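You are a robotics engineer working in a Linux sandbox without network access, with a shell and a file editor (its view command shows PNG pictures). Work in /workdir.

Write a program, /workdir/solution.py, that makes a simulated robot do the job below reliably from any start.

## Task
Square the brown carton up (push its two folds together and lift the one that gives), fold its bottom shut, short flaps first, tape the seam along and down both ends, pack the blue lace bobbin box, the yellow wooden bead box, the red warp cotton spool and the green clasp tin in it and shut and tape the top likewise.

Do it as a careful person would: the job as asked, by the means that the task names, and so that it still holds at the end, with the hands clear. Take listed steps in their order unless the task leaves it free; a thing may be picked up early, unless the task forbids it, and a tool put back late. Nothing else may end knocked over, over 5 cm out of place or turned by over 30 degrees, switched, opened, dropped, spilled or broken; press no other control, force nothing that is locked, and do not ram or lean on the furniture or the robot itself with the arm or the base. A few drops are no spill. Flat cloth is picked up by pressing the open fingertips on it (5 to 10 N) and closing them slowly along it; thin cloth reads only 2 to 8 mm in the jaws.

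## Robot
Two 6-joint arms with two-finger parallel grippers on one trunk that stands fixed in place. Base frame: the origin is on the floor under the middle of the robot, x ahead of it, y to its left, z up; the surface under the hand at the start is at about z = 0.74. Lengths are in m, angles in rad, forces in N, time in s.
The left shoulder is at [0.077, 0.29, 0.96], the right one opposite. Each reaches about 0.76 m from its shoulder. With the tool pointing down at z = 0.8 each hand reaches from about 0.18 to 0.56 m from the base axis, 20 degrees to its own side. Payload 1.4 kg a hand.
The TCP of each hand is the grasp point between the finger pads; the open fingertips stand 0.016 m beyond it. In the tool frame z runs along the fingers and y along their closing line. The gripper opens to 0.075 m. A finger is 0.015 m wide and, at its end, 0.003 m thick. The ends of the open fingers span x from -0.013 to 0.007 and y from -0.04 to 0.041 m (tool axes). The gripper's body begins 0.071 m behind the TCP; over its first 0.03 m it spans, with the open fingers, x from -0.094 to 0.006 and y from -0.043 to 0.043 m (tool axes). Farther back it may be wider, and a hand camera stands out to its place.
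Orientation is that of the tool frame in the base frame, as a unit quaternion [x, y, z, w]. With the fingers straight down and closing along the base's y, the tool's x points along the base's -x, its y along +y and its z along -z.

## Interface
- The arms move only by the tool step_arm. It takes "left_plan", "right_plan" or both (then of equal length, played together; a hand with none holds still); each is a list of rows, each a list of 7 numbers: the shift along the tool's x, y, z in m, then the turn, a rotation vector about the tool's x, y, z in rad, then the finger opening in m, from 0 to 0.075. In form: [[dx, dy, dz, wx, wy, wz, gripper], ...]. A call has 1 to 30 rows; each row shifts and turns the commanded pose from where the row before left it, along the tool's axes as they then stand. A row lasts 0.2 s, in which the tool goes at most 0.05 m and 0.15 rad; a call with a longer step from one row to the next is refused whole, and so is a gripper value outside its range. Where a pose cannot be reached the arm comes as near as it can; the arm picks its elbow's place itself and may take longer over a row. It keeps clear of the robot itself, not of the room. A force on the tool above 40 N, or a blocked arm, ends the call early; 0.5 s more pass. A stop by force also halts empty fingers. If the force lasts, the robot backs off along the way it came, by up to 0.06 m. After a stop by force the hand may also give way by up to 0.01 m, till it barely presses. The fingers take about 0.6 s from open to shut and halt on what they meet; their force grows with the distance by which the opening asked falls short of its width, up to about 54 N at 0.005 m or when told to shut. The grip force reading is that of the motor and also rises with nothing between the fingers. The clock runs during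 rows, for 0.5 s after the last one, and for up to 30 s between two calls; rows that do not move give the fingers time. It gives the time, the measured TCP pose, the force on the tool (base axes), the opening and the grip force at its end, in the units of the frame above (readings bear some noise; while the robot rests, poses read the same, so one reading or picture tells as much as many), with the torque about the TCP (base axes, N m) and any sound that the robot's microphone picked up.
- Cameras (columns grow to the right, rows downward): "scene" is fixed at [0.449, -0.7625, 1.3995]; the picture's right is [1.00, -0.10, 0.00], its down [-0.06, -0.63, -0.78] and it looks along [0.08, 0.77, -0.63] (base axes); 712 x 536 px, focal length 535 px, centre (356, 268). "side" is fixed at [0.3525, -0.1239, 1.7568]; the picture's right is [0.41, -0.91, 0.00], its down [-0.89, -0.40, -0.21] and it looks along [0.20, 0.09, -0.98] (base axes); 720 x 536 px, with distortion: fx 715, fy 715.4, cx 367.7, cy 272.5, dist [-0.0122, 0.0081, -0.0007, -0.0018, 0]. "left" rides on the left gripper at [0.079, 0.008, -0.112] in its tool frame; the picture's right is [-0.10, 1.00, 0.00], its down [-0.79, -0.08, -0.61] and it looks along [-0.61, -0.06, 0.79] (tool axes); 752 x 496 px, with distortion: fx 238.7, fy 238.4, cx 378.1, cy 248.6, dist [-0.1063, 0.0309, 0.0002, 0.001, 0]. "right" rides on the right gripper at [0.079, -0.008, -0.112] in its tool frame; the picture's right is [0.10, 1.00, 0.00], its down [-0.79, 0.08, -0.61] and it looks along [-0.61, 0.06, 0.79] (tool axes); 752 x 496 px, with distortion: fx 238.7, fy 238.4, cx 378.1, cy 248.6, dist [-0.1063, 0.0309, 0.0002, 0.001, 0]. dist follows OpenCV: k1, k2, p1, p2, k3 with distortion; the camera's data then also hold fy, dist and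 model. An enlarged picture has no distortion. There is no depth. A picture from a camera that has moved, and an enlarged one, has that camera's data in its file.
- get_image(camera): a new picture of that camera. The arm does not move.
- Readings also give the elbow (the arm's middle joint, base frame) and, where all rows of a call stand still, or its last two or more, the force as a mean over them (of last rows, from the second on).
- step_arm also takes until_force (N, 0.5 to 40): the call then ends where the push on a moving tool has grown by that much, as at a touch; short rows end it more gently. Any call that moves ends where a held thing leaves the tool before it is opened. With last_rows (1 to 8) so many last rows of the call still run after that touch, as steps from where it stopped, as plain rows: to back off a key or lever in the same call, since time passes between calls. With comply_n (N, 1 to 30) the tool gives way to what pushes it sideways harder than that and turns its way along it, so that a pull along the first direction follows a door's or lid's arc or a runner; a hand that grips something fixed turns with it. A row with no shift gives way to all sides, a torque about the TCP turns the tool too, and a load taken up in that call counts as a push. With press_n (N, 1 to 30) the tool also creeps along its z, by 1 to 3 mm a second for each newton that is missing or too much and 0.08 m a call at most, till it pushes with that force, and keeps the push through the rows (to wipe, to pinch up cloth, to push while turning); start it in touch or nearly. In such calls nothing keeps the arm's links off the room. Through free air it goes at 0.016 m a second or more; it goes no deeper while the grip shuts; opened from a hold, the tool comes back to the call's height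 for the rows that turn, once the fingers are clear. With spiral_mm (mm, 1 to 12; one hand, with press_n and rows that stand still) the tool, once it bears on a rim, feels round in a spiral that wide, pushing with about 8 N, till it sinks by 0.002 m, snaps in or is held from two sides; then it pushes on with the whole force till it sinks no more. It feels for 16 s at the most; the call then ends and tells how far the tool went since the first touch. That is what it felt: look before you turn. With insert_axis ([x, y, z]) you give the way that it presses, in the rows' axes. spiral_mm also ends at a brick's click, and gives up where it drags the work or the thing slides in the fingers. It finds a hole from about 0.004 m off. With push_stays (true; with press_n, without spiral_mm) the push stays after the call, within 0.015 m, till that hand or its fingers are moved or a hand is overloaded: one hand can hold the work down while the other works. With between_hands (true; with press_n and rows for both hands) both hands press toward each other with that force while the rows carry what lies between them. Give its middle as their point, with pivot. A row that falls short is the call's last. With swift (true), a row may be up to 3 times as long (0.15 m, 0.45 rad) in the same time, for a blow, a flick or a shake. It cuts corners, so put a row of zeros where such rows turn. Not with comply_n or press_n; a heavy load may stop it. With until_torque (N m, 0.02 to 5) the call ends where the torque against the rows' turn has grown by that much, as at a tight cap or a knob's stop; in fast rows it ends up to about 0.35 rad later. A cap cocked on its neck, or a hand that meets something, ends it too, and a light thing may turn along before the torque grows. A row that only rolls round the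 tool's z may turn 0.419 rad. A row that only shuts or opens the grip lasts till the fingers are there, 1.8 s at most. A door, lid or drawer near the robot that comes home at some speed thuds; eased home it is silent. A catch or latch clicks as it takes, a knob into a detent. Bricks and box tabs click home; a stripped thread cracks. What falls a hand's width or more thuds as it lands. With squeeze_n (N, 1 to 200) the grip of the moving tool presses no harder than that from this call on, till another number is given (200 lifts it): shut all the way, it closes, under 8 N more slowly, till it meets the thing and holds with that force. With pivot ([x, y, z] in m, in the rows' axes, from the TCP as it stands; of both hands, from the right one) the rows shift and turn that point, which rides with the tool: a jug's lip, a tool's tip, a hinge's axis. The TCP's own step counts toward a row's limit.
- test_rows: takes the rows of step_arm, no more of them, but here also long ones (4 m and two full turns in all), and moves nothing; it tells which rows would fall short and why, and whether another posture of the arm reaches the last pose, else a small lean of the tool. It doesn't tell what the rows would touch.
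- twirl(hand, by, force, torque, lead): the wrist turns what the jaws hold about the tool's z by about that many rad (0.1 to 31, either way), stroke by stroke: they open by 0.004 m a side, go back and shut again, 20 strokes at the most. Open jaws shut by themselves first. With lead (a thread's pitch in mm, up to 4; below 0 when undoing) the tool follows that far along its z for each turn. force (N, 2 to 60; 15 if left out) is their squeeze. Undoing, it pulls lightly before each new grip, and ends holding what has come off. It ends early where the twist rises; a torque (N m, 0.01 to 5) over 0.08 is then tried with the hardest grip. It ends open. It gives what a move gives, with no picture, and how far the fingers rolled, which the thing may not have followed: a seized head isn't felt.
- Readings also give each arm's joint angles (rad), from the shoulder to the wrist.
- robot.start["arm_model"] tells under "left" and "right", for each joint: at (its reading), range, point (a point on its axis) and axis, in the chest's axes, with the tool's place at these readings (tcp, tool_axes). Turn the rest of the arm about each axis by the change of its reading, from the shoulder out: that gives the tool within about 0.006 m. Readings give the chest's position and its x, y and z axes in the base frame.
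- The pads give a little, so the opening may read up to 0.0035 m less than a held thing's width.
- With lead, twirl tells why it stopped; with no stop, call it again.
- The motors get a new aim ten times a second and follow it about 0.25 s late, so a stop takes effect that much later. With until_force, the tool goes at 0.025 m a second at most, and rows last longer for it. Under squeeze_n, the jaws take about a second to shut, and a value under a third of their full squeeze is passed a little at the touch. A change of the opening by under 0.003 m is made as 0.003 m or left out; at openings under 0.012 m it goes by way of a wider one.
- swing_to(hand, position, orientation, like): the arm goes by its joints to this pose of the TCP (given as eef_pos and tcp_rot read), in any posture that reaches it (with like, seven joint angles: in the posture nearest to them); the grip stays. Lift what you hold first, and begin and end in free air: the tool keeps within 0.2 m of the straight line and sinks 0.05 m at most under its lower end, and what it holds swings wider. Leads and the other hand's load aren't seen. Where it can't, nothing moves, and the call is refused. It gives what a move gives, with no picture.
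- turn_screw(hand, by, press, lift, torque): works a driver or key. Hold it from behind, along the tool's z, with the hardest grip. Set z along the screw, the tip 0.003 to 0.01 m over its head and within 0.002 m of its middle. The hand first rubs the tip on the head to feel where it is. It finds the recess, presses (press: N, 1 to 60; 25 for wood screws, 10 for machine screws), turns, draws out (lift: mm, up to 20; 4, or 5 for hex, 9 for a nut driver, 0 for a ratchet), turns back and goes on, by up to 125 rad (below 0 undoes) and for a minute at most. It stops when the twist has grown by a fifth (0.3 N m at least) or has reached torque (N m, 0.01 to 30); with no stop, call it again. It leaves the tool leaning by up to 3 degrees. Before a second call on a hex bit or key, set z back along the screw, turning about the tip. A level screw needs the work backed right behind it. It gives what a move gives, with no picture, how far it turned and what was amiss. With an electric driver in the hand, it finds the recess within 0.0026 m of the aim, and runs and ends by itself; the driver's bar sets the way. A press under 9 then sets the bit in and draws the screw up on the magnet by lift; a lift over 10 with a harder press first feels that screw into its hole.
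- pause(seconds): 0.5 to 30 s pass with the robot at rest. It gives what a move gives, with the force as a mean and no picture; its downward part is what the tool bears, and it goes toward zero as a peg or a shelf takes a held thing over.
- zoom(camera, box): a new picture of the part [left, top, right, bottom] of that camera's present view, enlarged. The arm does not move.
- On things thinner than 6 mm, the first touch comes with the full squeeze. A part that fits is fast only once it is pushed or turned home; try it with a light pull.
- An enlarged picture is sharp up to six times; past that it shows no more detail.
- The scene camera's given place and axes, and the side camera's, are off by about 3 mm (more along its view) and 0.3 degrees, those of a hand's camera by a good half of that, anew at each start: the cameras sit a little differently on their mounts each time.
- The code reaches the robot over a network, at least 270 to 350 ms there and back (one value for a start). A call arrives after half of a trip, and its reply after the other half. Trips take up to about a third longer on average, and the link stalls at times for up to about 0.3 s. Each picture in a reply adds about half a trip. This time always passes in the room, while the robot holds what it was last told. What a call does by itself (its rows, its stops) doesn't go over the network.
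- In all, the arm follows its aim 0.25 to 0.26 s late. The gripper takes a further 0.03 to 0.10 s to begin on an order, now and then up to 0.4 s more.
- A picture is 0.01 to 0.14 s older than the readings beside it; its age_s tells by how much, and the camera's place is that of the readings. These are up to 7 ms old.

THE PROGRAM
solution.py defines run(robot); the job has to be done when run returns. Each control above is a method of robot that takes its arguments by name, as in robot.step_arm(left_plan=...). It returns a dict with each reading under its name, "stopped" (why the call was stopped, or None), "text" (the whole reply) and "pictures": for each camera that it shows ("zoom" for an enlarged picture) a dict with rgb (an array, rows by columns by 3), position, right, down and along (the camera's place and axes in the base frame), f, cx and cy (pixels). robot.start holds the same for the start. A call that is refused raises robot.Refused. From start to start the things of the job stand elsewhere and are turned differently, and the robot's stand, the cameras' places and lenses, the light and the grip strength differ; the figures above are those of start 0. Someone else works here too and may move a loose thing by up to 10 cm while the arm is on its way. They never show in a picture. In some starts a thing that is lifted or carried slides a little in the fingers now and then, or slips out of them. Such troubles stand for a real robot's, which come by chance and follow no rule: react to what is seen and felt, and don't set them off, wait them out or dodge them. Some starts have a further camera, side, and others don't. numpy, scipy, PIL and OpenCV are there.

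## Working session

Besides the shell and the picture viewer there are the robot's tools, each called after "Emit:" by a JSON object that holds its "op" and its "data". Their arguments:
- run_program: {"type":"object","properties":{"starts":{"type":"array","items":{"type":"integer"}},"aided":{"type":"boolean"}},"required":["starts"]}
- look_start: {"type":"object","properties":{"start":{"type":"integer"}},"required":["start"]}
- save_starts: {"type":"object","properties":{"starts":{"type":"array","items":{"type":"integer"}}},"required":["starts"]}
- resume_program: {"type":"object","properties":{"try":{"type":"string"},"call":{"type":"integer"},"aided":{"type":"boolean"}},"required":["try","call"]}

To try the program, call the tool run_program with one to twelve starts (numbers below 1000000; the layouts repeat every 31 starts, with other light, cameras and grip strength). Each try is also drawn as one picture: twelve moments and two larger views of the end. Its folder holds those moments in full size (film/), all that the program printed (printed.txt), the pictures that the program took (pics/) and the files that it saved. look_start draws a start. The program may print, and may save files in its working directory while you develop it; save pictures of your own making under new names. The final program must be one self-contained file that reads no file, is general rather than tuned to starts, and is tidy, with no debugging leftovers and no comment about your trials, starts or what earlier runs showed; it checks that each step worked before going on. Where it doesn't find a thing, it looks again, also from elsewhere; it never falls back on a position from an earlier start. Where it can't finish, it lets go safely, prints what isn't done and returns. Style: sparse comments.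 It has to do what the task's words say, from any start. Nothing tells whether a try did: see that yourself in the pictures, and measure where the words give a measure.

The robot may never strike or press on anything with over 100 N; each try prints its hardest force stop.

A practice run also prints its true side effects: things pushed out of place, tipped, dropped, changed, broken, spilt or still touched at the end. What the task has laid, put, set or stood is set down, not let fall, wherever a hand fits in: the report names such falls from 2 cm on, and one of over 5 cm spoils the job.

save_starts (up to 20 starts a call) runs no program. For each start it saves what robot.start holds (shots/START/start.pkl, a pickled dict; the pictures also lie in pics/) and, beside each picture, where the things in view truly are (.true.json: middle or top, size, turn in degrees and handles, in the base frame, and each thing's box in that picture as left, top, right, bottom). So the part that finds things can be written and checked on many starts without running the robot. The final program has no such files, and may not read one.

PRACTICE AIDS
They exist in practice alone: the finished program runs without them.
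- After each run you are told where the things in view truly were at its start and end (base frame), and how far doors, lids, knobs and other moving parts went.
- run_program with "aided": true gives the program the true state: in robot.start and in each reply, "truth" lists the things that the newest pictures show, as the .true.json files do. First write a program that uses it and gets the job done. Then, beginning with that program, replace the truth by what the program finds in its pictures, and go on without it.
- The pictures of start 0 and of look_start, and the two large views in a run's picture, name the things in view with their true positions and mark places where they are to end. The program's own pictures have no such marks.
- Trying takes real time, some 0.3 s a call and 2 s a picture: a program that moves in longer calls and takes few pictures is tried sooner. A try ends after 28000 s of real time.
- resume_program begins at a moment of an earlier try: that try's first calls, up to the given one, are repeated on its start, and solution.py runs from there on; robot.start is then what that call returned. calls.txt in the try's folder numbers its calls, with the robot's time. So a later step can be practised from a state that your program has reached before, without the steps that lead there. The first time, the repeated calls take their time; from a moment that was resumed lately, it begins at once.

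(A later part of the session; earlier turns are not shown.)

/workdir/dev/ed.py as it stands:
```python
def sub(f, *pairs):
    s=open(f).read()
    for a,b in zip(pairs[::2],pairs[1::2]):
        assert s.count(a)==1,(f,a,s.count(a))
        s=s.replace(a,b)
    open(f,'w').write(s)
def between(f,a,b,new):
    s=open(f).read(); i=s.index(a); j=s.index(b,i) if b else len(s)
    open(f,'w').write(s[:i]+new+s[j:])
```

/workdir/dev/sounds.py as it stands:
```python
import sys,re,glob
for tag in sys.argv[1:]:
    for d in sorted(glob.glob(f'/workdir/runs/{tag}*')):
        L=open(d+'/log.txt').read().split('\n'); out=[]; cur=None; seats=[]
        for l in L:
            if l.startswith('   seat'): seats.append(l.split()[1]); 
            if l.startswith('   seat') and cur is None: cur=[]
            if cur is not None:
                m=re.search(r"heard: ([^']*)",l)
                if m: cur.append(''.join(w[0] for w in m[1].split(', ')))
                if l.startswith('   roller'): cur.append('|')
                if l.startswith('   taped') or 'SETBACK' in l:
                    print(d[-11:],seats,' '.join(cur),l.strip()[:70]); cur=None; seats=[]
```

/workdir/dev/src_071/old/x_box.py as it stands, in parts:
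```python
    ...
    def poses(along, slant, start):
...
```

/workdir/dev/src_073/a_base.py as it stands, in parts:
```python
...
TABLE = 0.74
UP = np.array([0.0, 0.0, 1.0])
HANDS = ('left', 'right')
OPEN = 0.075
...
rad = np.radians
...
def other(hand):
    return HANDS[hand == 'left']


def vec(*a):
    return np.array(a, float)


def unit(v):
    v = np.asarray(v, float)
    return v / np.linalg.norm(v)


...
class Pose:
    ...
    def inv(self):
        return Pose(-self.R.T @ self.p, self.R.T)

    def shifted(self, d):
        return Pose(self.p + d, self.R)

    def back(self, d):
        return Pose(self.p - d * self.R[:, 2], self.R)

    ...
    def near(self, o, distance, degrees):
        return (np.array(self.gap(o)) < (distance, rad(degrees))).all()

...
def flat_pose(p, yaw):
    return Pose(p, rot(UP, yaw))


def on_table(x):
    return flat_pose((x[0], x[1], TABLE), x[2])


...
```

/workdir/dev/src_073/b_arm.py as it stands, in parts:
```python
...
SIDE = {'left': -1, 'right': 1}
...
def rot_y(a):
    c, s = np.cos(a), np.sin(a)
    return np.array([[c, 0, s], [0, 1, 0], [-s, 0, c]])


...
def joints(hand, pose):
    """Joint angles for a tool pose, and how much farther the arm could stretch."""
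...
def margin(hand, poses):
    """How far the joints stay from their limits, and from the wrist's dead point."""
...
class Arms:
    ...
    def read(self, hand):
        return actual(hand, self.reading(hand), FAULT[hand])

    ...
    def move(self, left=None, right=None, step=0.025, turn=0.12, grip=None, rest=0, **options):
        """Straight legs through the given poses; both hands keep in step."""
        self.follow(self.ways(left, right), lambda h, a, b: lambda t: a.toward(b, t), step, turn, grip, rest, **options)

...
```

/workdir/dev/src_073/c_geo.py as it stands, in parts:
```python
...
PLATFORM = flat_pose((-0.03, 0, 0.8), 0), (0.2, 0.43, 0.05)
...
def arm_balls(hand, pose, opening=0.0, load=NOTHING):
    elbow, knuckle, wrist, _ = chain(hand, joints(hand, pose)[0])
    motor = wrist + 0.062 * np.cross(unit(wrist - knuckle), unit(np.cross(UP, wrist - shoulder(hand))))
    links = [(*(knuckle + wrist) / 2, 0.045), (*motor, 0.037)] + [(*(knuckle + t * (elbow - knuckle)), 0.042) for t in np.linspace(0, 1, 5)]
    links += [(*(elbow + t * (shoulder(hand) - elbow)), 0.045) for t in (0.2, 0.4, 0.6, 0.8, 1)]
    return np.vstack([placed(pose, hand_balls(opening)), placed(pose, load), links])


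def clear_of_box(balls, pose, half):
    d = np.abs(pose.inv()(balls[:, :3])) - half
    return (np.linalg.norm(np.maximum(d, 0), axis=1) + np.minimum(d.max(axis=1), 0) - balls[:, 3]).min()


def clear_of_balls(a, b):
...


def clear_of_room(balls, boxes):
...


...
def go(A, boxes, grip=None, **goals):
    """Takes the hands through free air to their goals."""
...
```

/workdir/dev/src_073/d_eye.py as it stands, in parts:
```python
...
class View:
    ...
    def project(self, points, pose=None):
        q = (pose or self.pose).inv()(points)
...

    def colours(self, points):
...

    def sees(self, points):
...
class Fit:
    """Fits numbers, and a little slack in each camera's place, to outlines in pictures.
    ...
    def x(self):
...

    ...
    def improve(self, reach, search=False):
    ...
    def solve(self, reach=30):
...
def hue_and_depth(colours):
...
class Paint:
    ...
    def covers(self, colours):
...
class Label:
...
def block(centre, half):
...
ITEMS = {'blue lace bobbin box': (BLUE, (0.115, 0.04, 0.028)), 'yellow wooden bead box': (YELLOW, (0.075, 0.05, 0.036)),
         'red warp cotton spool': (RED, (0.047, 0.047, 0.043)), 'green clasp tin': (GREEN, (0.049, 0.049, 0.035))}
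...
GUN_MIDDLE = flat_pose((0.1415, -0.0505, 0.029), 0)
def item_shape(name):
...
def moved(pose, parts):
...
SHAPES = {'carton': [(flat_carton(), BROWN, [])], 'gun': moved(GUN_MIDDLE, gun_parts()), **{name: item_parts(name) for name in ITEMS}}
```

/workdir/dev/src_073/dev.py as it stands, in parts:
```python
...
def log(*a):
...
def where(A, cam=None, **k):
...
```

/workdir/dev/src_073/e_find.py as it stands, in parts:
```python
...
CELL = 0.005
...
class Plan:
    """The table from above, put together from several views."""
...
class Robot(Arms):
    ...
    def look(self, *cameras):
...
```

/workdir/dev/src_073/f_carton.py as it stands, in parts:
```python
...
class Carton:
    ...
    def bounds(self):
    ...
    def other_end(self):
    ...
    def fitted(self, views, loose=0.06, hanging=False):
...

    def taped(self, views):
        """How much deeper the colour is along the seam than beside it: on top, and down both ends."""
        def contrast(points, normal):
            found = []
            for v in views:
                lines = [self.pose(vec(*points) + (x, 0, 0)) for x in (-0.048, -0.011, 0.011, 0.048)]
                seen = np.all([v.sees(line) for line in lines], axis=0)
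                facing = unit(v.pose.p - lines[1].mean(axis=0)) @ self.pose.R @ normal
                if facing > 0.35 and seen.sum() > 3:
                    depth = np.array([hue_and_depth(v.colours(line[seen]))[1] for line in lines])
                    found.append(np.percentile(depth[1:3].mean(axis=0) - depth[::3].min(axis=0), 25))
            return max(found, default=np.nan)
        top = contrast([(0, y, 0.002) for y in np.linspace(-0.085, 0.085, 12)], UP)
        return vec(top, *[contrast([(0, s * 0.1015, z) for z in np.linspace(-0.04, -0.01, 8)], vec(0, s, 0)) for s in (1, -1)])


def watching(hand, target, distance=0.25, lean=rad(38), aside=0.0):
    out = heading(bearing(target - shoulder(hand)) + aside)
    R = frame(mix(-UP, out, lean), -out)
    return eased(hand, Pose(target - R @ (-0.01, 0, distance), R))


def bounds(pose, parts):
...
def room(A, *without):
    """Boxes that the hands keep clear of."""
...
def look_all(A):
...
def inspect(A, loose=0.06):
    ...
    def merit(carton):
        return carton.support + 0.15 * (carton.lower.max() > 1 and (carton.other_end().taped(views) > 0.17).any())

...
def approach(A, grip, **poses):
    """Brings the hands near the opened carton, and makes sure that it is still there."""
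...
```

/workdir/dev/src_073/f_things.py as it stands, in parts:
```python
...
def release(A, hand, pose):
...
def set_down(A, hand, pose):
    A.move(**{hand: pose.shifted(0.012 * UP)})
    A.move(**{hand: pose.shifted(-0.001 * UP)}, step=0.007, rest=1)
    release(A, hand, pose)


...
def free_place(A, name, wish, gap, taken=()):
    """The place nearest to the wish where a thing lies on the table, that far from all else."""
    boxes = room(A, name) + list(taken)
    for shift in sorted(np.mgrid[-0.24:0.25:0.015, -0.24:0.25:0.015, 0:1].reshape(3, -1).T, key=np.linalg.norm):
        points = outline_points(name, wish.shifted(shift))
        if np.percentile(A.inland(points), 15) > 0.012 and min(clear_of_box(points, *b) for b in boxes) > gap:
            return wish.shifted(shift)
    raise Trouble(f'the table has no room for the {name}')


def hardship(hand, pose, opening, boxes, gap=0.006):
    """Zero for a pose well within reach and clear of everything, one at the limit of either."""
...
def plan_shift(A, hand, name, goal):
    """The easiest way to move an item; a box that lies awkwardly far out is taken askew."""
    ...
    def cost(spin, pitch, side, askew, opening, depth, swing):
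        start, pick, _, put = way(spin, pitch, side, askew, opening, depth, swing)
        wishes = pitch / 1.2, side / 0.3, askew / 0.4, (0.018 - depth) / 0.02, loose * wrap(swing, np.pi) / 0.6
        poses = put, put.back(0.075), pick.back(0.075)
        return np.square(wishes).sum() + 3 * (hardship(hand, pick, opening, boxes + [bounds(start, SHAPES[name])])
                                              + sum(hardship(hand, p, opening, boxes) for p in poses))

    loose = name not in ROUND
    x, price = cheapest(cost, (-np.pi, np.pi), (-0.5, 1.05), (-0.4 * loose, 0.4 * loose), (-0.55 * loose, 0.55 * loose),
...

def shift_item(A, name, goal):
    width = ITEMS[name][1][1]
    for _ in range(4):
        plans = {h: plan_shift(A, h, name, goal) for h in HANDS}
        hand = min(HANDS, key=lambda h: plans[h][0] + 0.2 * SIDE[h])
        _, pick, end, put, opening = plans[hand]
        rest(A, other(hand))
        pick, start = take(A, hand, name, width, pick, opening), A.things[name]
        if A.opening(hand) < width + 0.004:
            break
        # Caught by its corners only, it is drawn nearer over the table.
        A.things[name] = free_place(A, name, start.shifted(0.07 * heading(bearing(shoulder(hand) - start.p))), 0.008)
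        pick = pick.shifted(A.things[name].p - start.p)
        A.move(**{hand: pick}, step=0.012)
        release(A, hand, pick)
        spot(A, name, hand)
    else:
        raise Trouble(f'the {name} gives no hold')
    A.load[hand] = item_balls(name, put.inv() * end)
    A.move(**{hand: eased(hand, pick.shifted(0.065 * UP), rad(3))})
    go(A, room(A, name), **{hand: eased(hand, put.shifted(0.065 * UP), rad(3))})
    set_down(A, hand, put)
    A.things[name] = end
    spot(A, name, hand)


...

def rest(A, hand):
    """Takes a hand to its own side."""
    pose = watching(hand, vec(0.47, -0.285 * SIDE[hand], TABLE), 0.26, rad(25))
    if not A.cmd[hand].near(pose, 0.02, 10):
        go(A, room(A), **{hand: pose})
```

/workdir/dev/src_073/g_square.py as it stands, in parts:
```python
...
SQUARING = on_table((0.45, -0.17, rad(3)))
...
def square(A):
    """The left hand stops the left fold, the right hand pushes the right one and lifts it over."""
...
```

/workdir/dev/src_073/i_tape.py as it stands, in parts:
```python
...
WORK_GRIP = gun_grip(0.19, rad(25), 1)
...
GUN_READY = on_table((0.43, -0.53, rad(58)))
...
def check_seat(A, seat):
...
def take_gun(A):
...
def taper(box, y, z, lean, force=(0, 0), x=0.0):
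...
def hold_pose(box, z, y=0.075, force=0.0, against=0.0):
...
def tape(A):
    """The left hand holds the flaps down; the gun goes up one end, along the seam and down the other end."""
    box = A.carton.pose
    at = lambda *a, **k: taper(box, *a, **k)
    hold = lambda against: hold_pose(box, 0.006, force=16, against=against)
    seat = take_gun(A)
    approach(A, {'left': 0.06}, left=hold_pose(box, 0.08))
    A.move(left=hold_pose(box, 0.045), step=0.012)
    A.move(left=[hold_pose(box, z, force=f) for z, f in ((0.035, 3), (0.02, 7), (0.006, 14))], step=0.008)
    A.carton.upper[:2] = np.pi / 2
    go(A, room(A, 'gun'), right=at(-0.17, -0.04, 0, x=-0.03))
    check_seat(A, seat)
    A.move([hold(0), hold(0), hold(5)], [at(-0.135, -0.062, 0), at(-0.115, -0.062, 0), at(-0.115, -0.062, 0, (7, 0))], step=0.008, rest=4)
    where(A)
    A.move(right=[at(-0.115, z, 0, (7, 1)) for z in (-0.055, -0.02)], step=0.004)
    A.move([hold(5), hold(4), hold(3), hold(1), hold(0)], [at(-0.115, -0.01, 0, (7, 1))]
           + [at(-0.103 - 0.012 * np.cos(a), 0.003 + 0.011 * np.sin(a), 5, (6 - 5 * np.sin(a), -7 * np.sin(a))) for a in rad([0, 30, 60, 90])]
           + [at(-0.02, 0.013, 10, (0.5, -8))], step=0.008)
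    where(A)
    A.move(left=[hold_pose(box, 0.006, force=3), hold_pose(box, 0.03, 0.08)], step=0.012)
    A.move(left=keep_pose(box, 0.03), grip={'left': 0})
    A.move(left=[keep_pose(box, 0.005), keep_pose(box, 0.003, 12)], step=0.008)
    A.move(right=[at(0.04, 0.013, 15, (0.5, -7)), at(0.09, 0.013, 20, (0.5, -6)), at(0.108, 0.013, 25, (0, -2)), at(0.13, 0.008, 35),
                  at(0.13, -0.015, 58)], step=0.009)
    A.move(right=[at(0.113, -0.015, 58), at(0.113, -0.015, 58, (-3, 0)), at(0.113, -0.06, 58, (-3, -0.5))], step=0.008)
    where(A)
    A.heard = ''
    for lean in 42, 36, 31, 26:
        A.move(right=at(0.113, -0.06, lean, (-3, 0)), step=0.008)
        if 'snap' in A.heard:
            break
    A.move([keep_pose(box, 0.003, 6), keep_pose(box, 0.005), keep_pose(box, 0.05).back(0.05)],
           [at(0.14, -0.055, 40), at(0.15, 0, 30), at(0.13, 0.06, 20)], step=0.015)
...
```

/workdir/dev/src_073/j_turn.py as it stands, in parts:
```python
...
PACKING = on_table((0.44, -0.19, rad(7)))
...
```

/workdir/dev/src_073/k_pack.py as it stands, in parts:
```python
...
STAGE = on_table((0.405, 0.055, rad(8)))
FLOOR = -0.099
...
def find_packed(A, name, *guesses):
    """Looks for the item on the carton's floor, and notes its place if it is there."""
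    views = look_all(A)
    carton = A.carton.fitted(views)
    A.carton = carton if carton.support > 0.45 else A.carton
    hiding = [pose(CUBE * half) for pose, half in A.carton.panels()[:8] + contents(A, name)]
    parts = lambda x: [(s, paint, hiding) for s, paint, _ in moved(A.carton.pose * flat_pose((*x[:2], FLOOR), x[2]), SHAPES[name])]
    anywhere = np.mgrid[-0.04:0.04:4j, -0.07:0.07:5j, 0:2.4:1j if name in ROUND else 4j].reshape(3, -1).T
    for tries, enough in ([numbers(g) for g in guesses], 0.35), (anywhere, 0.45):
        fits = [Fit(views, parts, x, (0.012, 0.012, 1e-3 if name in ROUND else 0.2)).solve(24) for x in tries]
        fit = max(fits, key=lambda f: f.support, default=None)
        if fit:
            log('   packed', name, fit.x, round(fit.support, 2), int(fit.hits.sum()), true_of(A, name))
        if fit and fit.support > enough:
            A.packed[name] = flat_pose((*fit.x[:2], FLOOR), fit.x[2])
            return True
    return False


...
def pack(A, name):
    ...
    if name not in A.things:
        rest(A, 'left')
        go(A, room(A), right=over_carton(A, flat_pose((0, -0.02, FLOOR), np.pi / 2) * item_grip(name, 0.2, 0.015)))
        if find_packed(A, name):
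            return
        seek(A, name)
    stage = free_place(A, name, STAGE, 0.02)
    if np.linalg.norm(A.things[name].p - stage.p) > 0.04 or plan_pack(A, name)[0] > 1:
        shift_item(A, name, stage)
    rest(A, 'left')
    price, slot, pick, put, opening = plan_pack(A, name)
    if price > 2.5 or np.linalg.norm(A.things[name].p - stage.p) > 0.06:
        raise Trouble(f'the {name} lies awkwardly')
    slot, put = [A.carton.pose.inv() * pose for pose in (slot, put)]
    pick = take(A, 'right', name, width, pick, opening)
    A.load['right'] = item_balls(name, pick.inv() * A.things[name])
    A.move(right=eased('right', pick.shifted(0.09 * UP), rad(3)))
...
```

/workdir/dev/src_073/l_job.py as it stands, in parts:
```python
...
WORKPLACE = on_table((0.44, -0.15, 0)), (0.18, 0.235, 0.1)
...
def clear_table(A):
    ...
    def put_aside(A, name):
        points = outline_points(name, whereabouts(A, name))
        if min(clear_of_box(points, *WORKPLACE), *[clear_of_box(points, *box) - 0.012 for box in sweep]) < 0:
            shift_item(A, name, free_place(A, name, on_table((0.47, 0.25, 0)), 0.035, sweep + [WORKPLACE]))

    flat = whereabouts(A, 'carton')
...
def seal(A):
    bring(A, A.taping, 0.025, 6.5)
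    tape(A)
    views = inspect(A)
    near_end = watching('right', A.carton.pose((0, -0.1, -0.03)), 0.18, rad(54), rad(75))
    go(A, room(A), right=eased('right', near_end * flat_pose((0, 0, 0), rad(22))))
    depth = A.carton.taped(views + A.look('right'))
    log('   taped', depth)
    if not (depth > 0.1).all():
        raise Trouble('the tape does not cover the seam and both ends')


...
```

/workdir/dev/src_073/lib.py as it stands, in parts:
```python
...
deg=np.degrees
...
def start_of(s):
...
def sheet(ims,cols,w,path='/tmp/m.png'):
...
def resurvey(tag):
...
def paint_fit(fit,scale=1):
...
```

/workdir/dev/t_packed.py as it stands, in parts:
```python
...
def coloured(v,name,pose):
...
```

```bash
cd /workdir/src; python3 - <<'E'
exec(open('/workdir/dev/ed.py').read())
between('f_carton.py','    def taped(self, views):','def watching(','''    def taped(self, views, percentile):
        """How much deeper the colour is along the seam than beside it: on top, and down both ends."""
        def contrast(points, normal):
            lines = [self.pose(vec(*points) + (x, 0, 0)) for x in (-0.048, -0.011, 0.011, 0.048)]
            best = np.full(len(points), -1.0)
            for v in views:
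                if unit(v.pose.p - lines[1].mean(axis=0)) @ self.pose.R @ normal > 0.35:
                    depth = np.array([hue_and_depth(v.colours(line))[1] for line in lines])
                    seen = np.all([v.sees(line) for line in lines], axis=0)
                    best[seen] = np.maximum(best, depth[1:3].min(axis=0) - depth[::3].min(axis=0))[seen]
            return np.percentile(best, percentile)
        top = contrast([(0, y, 0.002) for y in np.linspace(-0.085, 0.085, 12)], UP)
        return vec(top, *[contrast([(0, s * 0.1015, z) for z in np.linspace(-0.04, -0.01, 8)], vec(0, s, 0)) for s in (1, -1)])


''')
sub('f_carton.py','other_end().taped(views) > 0.17','other_end().taped(views, 40) > 0.16')
sub('l_job.py',"A.carton.taped(views + A.look('right'))","A.carton.taped(views + A.look('right'), 10)","(depth > 0.1).all()","(depth > 0.075).all()",
"""            shift_item(A, name, free_place(A, name, on_table((0.47, 0.25, 0)), 0.035, sweep + [WORKPLACE]))
""","""            wishes = {'left': on_table((0.47, 0.25, 0)), 'right': on_table((0.47, 0.1, 0))}
            shift_item(A, name, {h: free_place(A, name, wish, 0.035, sweep + [WORKPLACE]) for h, wish in wishes.items()})
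""")
sub('f_things.py',"""    A.move(**{hand: pose.shifted(0.012 * UP)})
    A.move(**{hand: pose.shifted(-0.001 * UP)}, step=0.007, rest=1)
    release(A, hand, pose)
""","""    \"\"\"Lowers the load till the table bears it; it may hang lower in the fingers than it was taken.\"\"\"
    for height, step in (0.02, 0.025), (0.009, 0.011), (-0.001, 0.007):
        A.move(**{hand: pose.shifted(height * UP)}, step=step, rest=int(height < 0))
        if A.read(hand).p[2] > A.cmd[hand].p[2] + 0.0065:
            break
    release(A, hand, pose)
""",
"def shift_item(A, name, goal):","def shift_item(A, name, goals):",
"plans = {h: plan_shift(A, h, name, goal) for h in HANDS}","plans = {h: plan_shift(A, h, name, goals[h]) for h in HANDS}",
"""    boxes = room(A, name)

    def way(spin, pitch, side""","""    boxes = room(A, name) + [bounds_of(arm_balls(other(hand), rest_pose(other(hand)), OPEN)[:-7])]

    def way(spin, pitch, side""",
"""def rest(A, hand):
    \"\"\"Takes a hand to its own side.\"\"\"
    pose = watching(hand, vec(0.47, -0.285 * SIDE[hand], TABLE), 0.26, rad(25))
    if not A.cmd[hand].near(pose, 0.02, 10):
        go(A, room(A), **{hand: pose})
""","""def rest_pose(hand):
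    return watching(hand, vec(0.47, -0.285 * SIDE[hand], TABLE), 0.26, rad(25))


def rest(A, hand):
    if not A.cmd[hand].near(rest_pose(hand), 0.02, 10):
        go(A, room(A), **{hand: rest_pose(hand)})
""")
sub('f_things.py',"""    boxes = room(A, name) + [bounds_of(arm_balls(other(hand), rest_pose(other(hand)), OPEN)[:-7])]
""","""    boxes = room(A, name)
    resting = arm_balls(other(hand), rest_pose(other(hand)), OPEN)
""",
"""        poses = put, put.back(0.075), pick.back(0.075)
        return np.square(wishes).sum() + 3 * (hardship(hand, pick, opening, boxes + [bounds(start, SHAPES[name])])
                                              + sum(hardship(hand, p, opening, boxes) for p in poses))
""","""        poses = put, put.back(0.075), pick.back(0.075)
        apart = min(clear_of_balls(arm_balls(hand, p, opening), resting) for p in poses[1:])
        return (np.square(wishes).sum() + 3 * max(0, 1 - apart / 0.035) ** 2 + 3 * sum(hardship(hand, p, opening, boxes) for p in poses)
                + 3 * hardship(hand, pick, opening, boxes + [bounds(start, SHAPES[name])]))
""")
sub('k_pack.py',"shift_item(A, name, stage)","shift_item(A, name, {h: stage for h in HANDS})",
"""    views = look_all(A)
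    carton = A.carton.fitted(views)
""","""    def coloured(fit):
        outline = views[1].project(A.carton.pose(slot(fit.x)(item_shape(name))))
        inside = cv2.fillConvexPoly(np.zeros(views[1].rgb.shape[:2], np.uint8), cv2.convexHull(np.rint(outline).astype(np.int32)), 1)
        return ITEMS[name][0].covers(views[1].rgb[inside > 0] / views[1].grey).sum() > 0.025 * inside.sum()

    slot = lambda x: flat_pose((*x[:2], FLOOR), x[2])
    views = look_all(A)
    carton = A.carton.fitted(views)
""",
"moved(A.carton.pose * flat_pose((*x[:2], FLOOR), x[2]), SHAPES[name])","moved(A.carton.pose * slot(x), SHAPES[name])",
"fit = max(fits, key=lambda f: f.support, default=None)","fit = max(filter(coloured, fits), key=lambda f: f.support, default=None)",
"A.packed[name] = flat_pose((*fit.x[:2], FLOOR), fit.x[2])","A.packed[name] = slot(fit.x)")
between('i_tape.py',"    box = A.carton.pose\n    at = lambda *a, **k: taper","    A.move(left=[hold_pose(box, 0.006, force=3)",'''    def felt(axis, expected):
        """The gun's track, shifted by how far from the expected place its roller bears."""
        roller = track.inv()((A.read('right') * WORK_GRIP.inv()).p)
        log('   felt', axis, round(roller[axis] - expected, 4))
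        return track.shifted(np.clip(roller[axis] - expected, -0.008, 0.008) * track.R[:, axis])

    box = track = A.carton.pose
    at = lambda *a, **k: taper(track, *a, **k)
    hold = lambda against: hold_pose(box, 0.006, force=16, against=against)
    seat = take_gun(A)
    approach(A, {'left': 0.06}, left=hold_pose(box, 0.08))
    A.move(left=hold_pose(box, 0.045), step=0.012)
    A.move(left=[hold_pose(box, z, force=f) for z, f in ((0.035, 3), (0.02, 7), (0.006, 14))], step=0.008)
    A.carton.upper[:2] = np.pi / 2
    go(A, room(A, 'gun'), right=at(-0.17, -0.04, 0, x=-0.03))
    check_seat(A, seat)
    A.move([hold(0), hold(0), hold(5)], [at(-0.135, -0.062, 0), at(-0.115, -0.062, 0), at(-0.115, -0.062, 0, (7, 0))], step=0.008, rest=4)
    where(A)
    track = felt(1, -0.11)
    A.move(right=[at(-0.115, z, 0, (7, 1)) for z in (-0.055, -0.02)], step=0.004)
    A.move([hold(5), hold(4), hold(3), hold(1), hold(0)], [at(-0.115, -0.01, 0, (7, 1))]
           + [at(-0.103 - 0.012 * np.cos(a), 0.003 + 0.011 * np.sin(a), 5, (6 - 5 * np.sin(a), -9 * np.sin(a))) for a in rad([0, 30, 60, 90])]
           + [at(-0.075, 0.013, 7, (0.5, -10))], step=0.008)
    track = felt(2, 0.016)
    A.move(right=at(-0.02, 0.013, 10, (0.5, -10)), step=0.008)
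    where(A)
''')
sub('i_tape.py',"at(0.04, 0.013, 15, (0.5, -7)), at(0.09, 0.013, 20, (0.5, -6)),","at(0.04, 0.013, 15, (0.5, -9.5)), at(0.09, 0.013, 20, (0.5, -8)),",
"at(0.113, -0.015, 58, (-3, 0)), at(0.113, -0.06, 58, (-3, -0.5))","at(0.113, -0.015, 58, (-4, 0)), at(0.113, -0.06, 58, (-4, -0.5))")
E
sed -i 's/FIRST, LAST = .*/FIRST, LAST = 0, 99/' cfg.py; ./build.sh -r 073_start41 s13 dev.py x_job.py cfg.py; grep -n -A3 'MARK s13' ../runs/073_start41/log.txt | head; wc -l ../runs/073_start41/calls.txt; grep -n ' 102[0-9]\.' ../runs/073_start41/calls.txt | head
```

```text
073_start41 == MARK s13 call 596
669:== MARK s13 call 596
670-==== STEP 14 tape the top t 1022.4
671-#597 t1024 l [345 51 976] e[-1 -0 1|-0 0 0] F[-2 -1 -1] o74.5 
672-#597 t1024 r [273 -235 986] e[0 0 0|0 -0 -0] F[1 1 2] o74.7 
1097 ../runs/073_start41/calls.txt
595:595 1020.3 s get_image
596:596 1022.4 s step_arm
597:597 1023.7 s step_arm
598:598 1024.0 s get_image
599:599 1024.5 s get_image
600:600 1025.0 s get_image
601:601 1025.5 s get_image
```

Emit:
{"op": "resume_program", "data": {"try": "073_start41", "call": 596, "aided": true}}

```text
start 41: the program ran to its end; ended at 1144 s after 64 calls; force stops 0; side effects: none; picture: runs/074_start41/film.png
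truly, at the start (base frame, m): brown carton middle [0.409, -0.129, 0.741], turned -75.0 degrees; blue lace bobbin box middle [0.423, 0.158, 0.754], turned -23.0 degrees; brown carton inside top [0.366, -0.14, 0.813], turned -75.0 degrees; yellow wooden bead box middle [0.478, 0.045, 0.758], turned 31.0 degrees; red warp cotton spool middle [0.62, 0.122, 0.761], turned -64.0 degrees; green clasp tin middle [0.659, 0.024, 0.757], turned -102.0 degrees; brown carton back bottom flap middle [0.363, -0.286, 0.75], turned to 0.0 degrees (shut 90.0, open 0.0); brown carton back wall middle [0.445, -0.264, 0.75], turned to 178.0 degrees (shut 90.0, open 0.0); brown carton front bottom flap middle [0.327, -0.151, 0.741], turned to 0.0 degrees (shut 90.0, open 0.0); brown carton right bottom flap middle [0.374, -0.314, 0.744], turned to -0.0 degrees (shut 90.0, open 0.0); brown carton left bottom flap middle [0.322, -0.121, 0.747], turned to 0.0 degrees (shut 90.0, open 0.0); brown carton right wall middle [0.453, -0.293, 0.744], turned to 2.0 degrees (shut 90.0, open 0.0); brown carton left wall middle [0.402, -0.1, 0.747], turned to 2.0 degrees (shut 90.0, open 0.0); brown carton back top flap middle [0.528, -0.242, 0.75], turned to 0.0 degrees (shut 90.0, open 0.0); brown carton right top flap middle [0.532, -0.272, 0.744], turned to -0.0 degrees (shut 90.0, open 0.0); brown carton front top flap middle [0.492, -0.107, 0.741], turned to 0.0 degrees (shut 90.0, open 0.0)
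truly, at the end (base frame, m): brown carton middle [0.463, -0.091, 0.791], turned -36.0 degrees; yellow wooden bead box middle [0.476, 0.258, 0.758], turned 5.0 degrees; red tape gun middle [0.482, -0.504, 0.769], turned 26.0 degrees; brown carton left top flap middle [0.369, -0.11, 0.837], turned to 90.6 degrees (shut 90.0, open 0.0); brown carton left wall middle [0.34, -0.09, 0.791], turned to 88.7 degrees (shut 90.0, open 0.0); brown carton front top flap middle [0.442, -0.12, 0.841], turned to 90.4 degrees (shut 90.0, open 0.0); brown carton back top flap middle [0.402, -0.18, 0.841], turned to 90.2 degrees (shut 90.0, open 0.0); brown carton right top flap middle [0.475, -0.19, 0.838], turned to 90.1 degrees (shut 90.0, open 0.0); brown carton back wall middle [0.381, -0.208, 0.791], turned to 91.3 degrees (shut 90.0, open 0.0); brown carton back bottom flap middle [0.402, -0.18, 0.741], turned to 90.0 degrees (shut 90.0, open 0.0); brown carton right wall middle [0.504, -0.21, 0.791], turned to 88.7 degrees (shut 90.0, open 0.0)
truly, parts that move: brown carton back bottom flap turns from 90 (shut) to 0 (open) degrees: 0 at the start, -30.5 to 90.4 on the way, 90 at the end; brown carton back wall turns from 90 (shut) to 0 (open) degrees: 178 at the start, 45 to 178 on the way, 91.3 at the end; brown carton front bottom flap turns from 90 (shut) to 0 (open) degrees: 0 at the start, 0 to 90.5 on the way, 90 at the end; brown carton right bottom flap turns from 90 (shut) to 0 (open) degrees: -0 at the start, -0 to 160.7 on the way, 89.7 at the end; brown carton left bottom flap turns from 90 (shut) to 0 (open) degrees: 0 at the start, 0 to 159.5 on the way, 89.7 at the end; brown carton right wall turns from 90 (shut) to 0 (open) degrees: 2 at the start, 2 to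 135 on the way, 88.7 at the end; brown carton left wall turns from 90 (shut) to 0 (open) degrees: 2 at the start, 2 to 135 on the way, 88.7 at the end; brown carton back top flap turns from 90 (shut) to 0 (open) degrees: 0 at the start, 0 to 90.4 on the way, 90.2 at the end
```

```bash
cd /workdir; python3 dev/sounds.py 074; python3 dev/strokes.py 074; grep -E 'felt|!!|taped' runs/074_start41/log.txt | cut -c1-160
```

```text
074_start41 ['0.963', '0.958'] r | srr rr r | rrr rrsr | rs taped [0.3997 0.3505 0.1844]
41 | 29 -24 -2 F5 -4 -4 R 4 -111 -57 L-1 1 -1 | 12 -0 15 F2 -2 7 R 4 -34 11 L12 1 0 | left 1 -14 24 F1 1 11 | -9 13 -7 F-5 2 -2 R -3 112 -62 L58 -0 0 | [0.3997 
   felt 1 -0.0006
   felt 2 -0.0044
   taped [0.3997 0.3505 0.1844]
```

```bash
cd /workdir; ls runs | grep -E 'start(19|50|81)$'; ls shots/19/pics; python3 - <<'E'
exec(open('/workdir/src/lib.py').read())
st,T=start_of(19)
for n,t in T.items():
    if 'flap' not in n: print(n,t.get('centre'),t.get('yaw'))
ims=[st['pictures'][c]['rgb'] for c in st['pictures']]
sheet(ims,2,750)
E
```

```text
043_start19
072_start19
000_left.json
000_left.png
000_left.true.json
000_right.json
000_right.png
000_right.true.json
000_scene.json
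000_scene.png
000_scene.true.json
000_side.json
000_side.png
000_side.true.json
brown carton [0.374, -0.228, 0.741] -153.0
blue lace bobbin box [0.618, 0.063, 0.754] 108.0
brown carton inside None -153.0
yellow wooden bead box [0.571, -0.07, 0.758] -60.0
red warp cotton spool [0.338, -0.002, 0.761] -71.0
green clasp tin [0.481, 0.022, 0.757] -154.0
brown carton left wall [0.401, -0.215, 0.747] None
brown carton back wall [0.249, -0.291, 0.75] None
door [0.369, 0.652, 0.999] None
```

View /tmp/m.png

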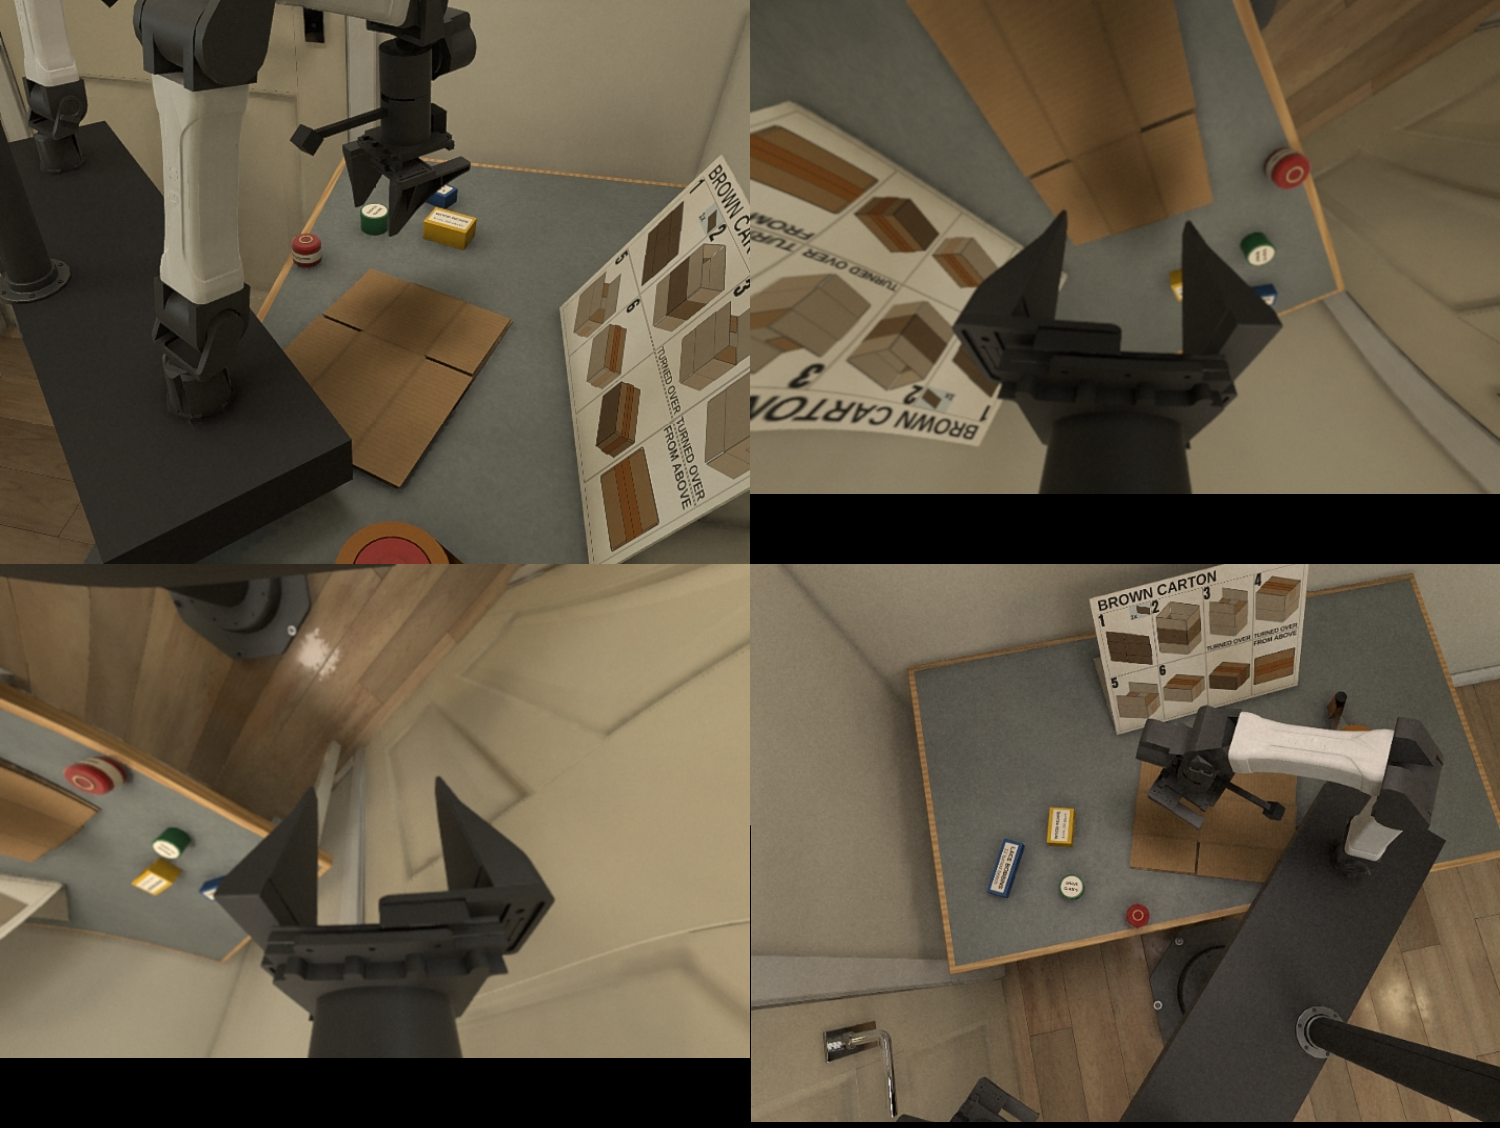

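```bash
cd /workdir; cat > dev/t_19.py <<'E'
exec(open('/workdir/src/lib.py').read())
GRID = np.stack(np.meshgrid(np.arange(-0.15, 0.95, CELL), np.arange(-0.9, 0.5, CELL), indexing='ij'), axis=-1)
A,views,T=resurvey('072_start19')
print(T.get('red tape gun'))
def top(views,h):
    P=Plan(views,h); im=sum(c*w[...,None] for c,w in zip(P.colours,P.weights))/(sum(P.weights)[...,None]+1e-9)
    return cv2.resize(np.clip(im*110,0,255).astype(np.uint8),None,fx=3,fy=3)
px=lambda p: np.rint((np.asarray(p)[...,1::-1]-GRID[0,0][::-1])/CELL*3+1).astype(np.int32)
ims=[top([v for v in views if v.name=='side'],0),top([v for v in views if v.name=='right'],0.0)]
for im in ims:
    def box(pose,half,c): cv2.polylines(im,[px(pose(np.array([(1,1,0),(1,-1,0),(-1,-1,0),(-1,1,0)])*half))],True,c,1)
    box(SQUARING,(0.12,0.17,0),(255,0,0)); box(PACKING,(0.07,0.1,0),(0,255,0)); box(on_table((0.425,-0.145,rad(46))),(0.07,0.1,0),(0,255,255))
    box(*bounds(GUN_READY,SHAPES['gun']),(255,0,255)); box(STAGE,(0.057,0.025,0),(255,255,0)); box(*PLATFORM,(255,255,255))
    for x in np.arange(-0.1,0.95,0.1):
        for y in np.arange(-0.9,0.5,0.1): cv2.circle(im,tuple(int(k) for k in px(vec(x,y))),2,(0,0,255) if abs(y)>0.01 and abs(x)>0.01 else (255,0,0),-1)
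sheet([i[::-1,::-1].copy() for i in ims],2,840)
E
python3 dev/t_19.py
```

```text
{'name': 'red tape gun', 'centre': [0.102, -0.541, 0.769], 'size': [0.307, 0.125, 0.058], 'yaw': -15.0, 'tilt': 0, 'foot_top_z': [0.74, 0.798], 'handles': [[0.007, -0.534, 0.769]]}
```

View /tmp/m.png

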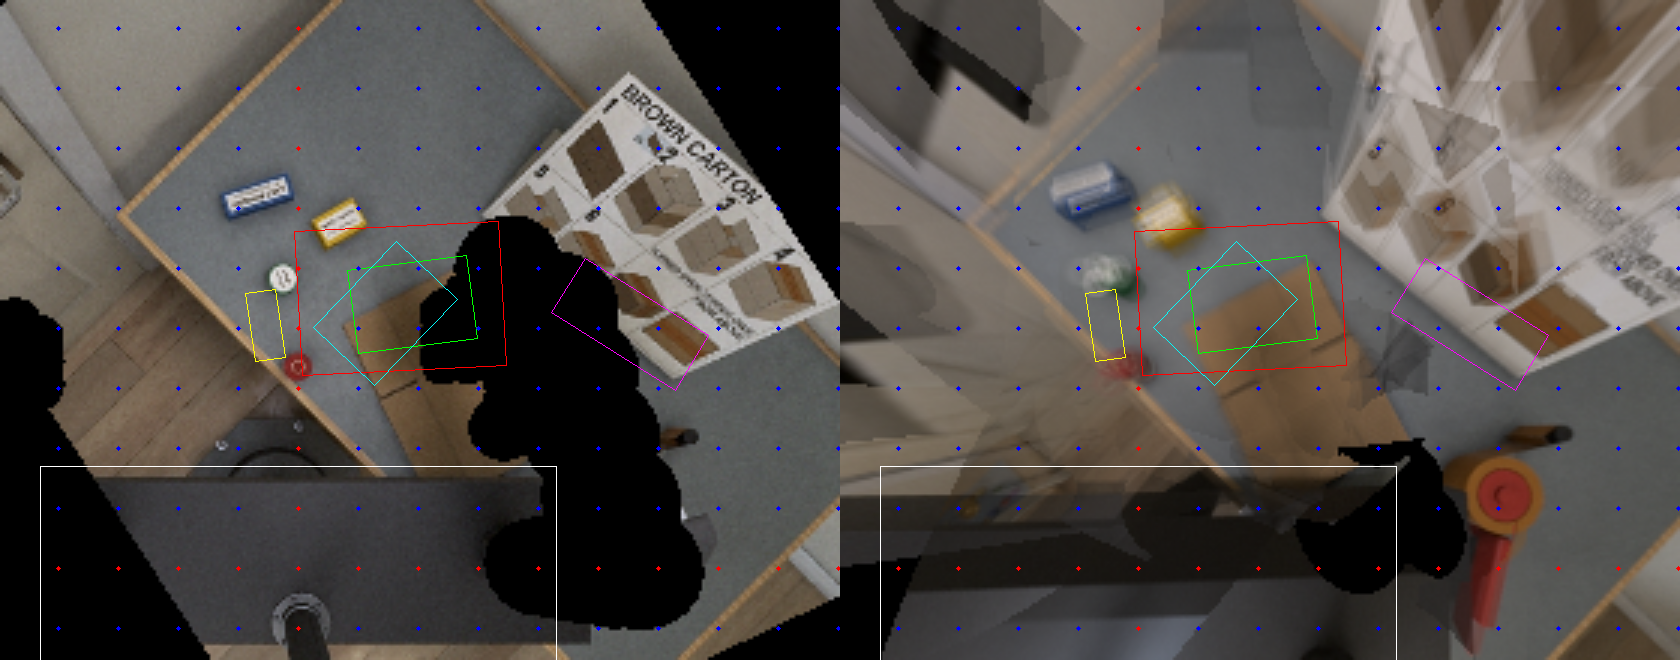

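```bash
cd /workdir; cat > dev/t_board.py <<'E'
exec(open('/workdir/src/lib.py').read())
def slab(x):
    pose=on_table(x[:3])*Pose((0,0,0),rot_y(x[3]))
    return [([pose(block((0,0,x[5]/2),(0.001,x[4]/2,x[5]/2)))],Label(),[])]
A,views,T=resurvey('072_start19')
vs=[v for v in views if v.name in('scene','side','right')]
fit=Fit(vs,slab,(0.45,-0.47,rad(-41),rad(35),0.42,0.33),(0.02,0.02,0.06,0.1,0.02,0.04)).solve(40).improve(12,True).improve(5)
print(fit.x,deg(fit.x[2:4]),fit.support)
sheet(paint_fit(fit)[:6],3,500)
g=on_table((0.102,-0.541,rad(-15)))*GUN_MIDDLE*WORK_GRIP
for p in g,g.back(0.075),g.shifted(0.15*UP):
    print(p.p,deg(joints('right',p)[0]).round(),deg(margin('right',[p])),clear_of_room(arm_balls('right',p,0.05),[PLATFORM]),clear_of_box(arm_balls('right',p,0.05),*PLATFORM))
g=GUN_READY*GUN_MIDDLE*WORK_GRIP
print(deg(joints('right',g)[0]).round(),deg(margin('right',[g])))
E
python3 dev/t_board.py
```

```text
[ 0.4534 -0.4676 -0.6985  0.5358  0.42    0.2746] [-40.0202  30.6983] 0.6839195071545848
[ 0.0506 -0.5454  0.762 ] [-118.   28.  140.   18.   66.   76.] 29.89489965998233 0.00356919788937593 0.041885746615995215
[ 0.02   -0.5371  0.83  ] [-125.   15.  134.   40.   67.   68.] 22.937935787624546 0.03454582542346686 0.03454582542346686
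[ 0.0506 -0.5454  0.912 ] [-118.    1.  128.   57.   66.   76.] 29.89489965998233 0.06499999999999992 0.06499999999999992
[-51.  66.  62.  61.  66.  69.] 17.04288326424787
```

View /tmp/m.png

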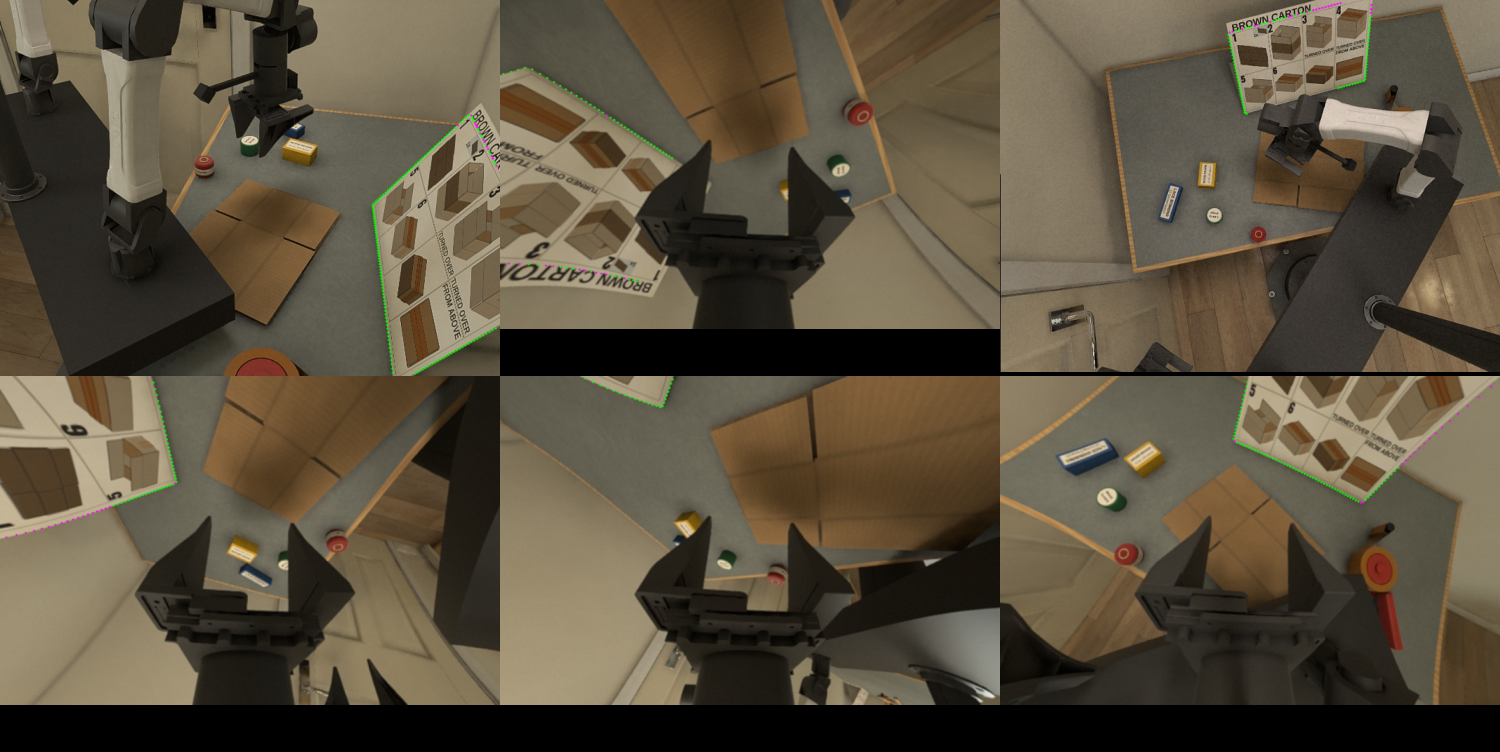

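```bash
cd /workdir; cat src/fake.py | cut -c1-220; ls shots | tr '\n' ' '; python3 - <<'E'
import glob,os
best={}
for d in sorted(glob.glob('/workdir/runs/0[4-7]*')):
    s=int(d.split('start')[1])
    if os.path.exists(d+'/views.pkl') and os.path.exists(d+'/log.txt') and 'STEP 0' in open(d+'/log.txt').read(2000): best[s%31]=os.path.basename(d)
print(sorted(best.items()))
E
```

```text
"""Dry run of solution.py on a perfect robot: catches typos and reach problems."""
import sys,pickle,json,os,numpy as np
from scipy.spatial.transform import Rotation as Rot
os.makedirs('/tmp/fake',exist_ok=True); os.chdir('/tmp/fake')
s=int(sys.argv[1]); ns={'__name__':'solution'}
exec(open('/workdir/solution.py').read(),ns)
class R:
    class Refused(Exception): pass
    def __init__(r):
        r.start=pickle.load(open(f'/workdir/shots/{s}/start.pkl','rb'))
        r.start['truth']=[t for c in r.start['pictures'] for t in json.load(open(f'/workdir/shots/{s}/pics/000_{c}.true.json'))['things']]
        r.st={k:v for k,v in r.start.items() if k not in('pictures','truth')}; r.st['text']=''; r.st['stopped']=None; r.st['heard']='rip snap'
        if ns.get('CK'):
            cmd=ns['loads'](ns['zlib'].decompress(ns['base64'].b64decode(ns['CK'])))[1]['sent']
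            for h,P in cmd.items(): r.st[h+'_eef_pos']=r.start[h+'_eef_pos']=P.p; r.st[h+'_tcp_rot']=r.start[h+'_tcp_rot']=Rot.from_matrix(P.R).as_quat()
    def step_arm(r,**k):
        for h in('left','right'):
            p=np.array(r.st[h+'_eef_pos']);Q=Rot.from_quat(r.st[h+'_tcp_rot'])
            for w in k.get(h+'_plan',[]):
                assert np.linalg.norm(w[:3])<=.0501 and np.linalg.norm(w[3:6])<=.1501,w
                p=p+Q.apply(w[:3]);Q=Q*Rot.from_rotvec(w[3:6]);r.st[h+'_opening']=w[6]
            r.st[h+'_eef_pos']=p;r.st[h+'_tcp_rot']=Q.as_quat()
        r.st['time']+=.85+.2*len(k.get('left_plan',k.get('right_plan')))
        return dict(r.st)
    def swing_to(r,**k): return dict(r.st)
    def pause(r,seconds): r.st['time']+=seconds; return dict(r.st)
    def get_image(r,camera): return {'pictures':{camera:r.start['pictures'][camera]},'truth':r.start['truth']}
    def zoom(r,camera,box): return {'pictures':{'zoom':r.start['pictures'][camera]},'truth':r.start['truth']}
ns['Robot'].feel=lambda self,**p:self.move(**p)
ns['FAKE']=True
exec("""
Carton.fitted=lambda self,*a,**k:setattr(self,'support',1-0.01*abs(self.tilt)*len(k)) or self
Carton.short_flaps_down=lambda self,*a:True
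Carton.taped=lambda self,*a:np.ones(3)
spot=lambda *a:True
hub_in_view=check_seat=lambda *a:None
find_packed=lambda A,n,*g:A.packed.update({n:g[0]}) or True
WIDTH=[0]
_take=take
def take(A,hand,name,width,*a):
    WIDTH[0]=width; return _take(A,hand,name,width,*a)
Arms.opening=lambda self,h:self.held[h][1] if h in self.held else self.grip[h] or WIDTH[0]
def calibrate(self,views):
    T=self.robot.truth
    for n in ITEMS: self.things[n]=on_table((*T[n]['centre'][:2],rad(T[n].get('yaw',0))))
    t=T['brown carton back wall']; v=-unit(vec(*t['axis'][:2],0))
    self.things['carton']=flat_pose(vec(*t['centre'][:2],TABLE)-0.07*np.cross(v,UP),bearing(v))
    g=T.get('red tape gun',{'centre':(0.5,-0.48),'yaw':5})
    self.things['gun']=on_table((*g['centre'][:2],rad(g['yaw'])))
    self.table=table_map(views[:len(self.robot.start['pictures'])],self.things)
Robot.calibrate=calibrate
Robot.look=lambda self,*c:[None]
Carton.other_end_=0
LOW_SPOTS=[]
_report=report
def report(self,track,aim):
    _report(self,track,aim)
    if 'left' in track and not self.held:
        for p in track['left']:
            b=placed(p,hand_balls(self.grip['left'])); LOW_SPOTS.append((self.robot.n,b[b[:,2]-b[:,3]<0.79]))
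""",ns)
src=open('/workdir/solution.py').read()
exec(src[src.index('def square(A)'):src.index('# ---',src.index('def square(A)'))].replace('0.002 < closer < 0.03','True'),ns)
if len(sys.argv)>2: exec(sys.argv[2],ns)
ns['run'](R())
L=open('log.txt').read().split('\n')
print('\n'.join(l[:150] for l in L if any(w in l for w in ('!!','STEP','plan','stance','pack')))); print([l for l in L if l.startswith('#')][-1])
pickle.dump(ns['LOW_SPOTS'],open('low.pkl','wb'))
0 1 10 11 12 13 14 15 16 17 18 19 2 20 21 22 23 24 25 26 27 28 29 3 30 4 5 6 7 8 9 [(0, '070_start0'), (1, '071_start1'), (2, '070_start2'), (3, '071_start3'), (4, '073_start35'), (5, '072_start5'), (6, '073_start37'), (7, '070_start7'), (8, '070_start8'), (9, '072_start9'), (10, '073_start41'), (11, '071_start11'), (12, '071_start12'), (13, '071_start13'), (14, '071_start14'), (15, '071_start15'), (16, '073_start16'), (17, '073_start17'), (18, '072_start18'), (19, '072_start19'), (20, '072_start20'), (21, '072_start21'), (22, '072_start22'), (23, '073_start54'), (24, '072_start24'), (25, '073_start25'), (26, '073_start26'), (27, '073_start27'), (28, '073_start28'), (29, '073_start29'), (30, '073_start30')]
```

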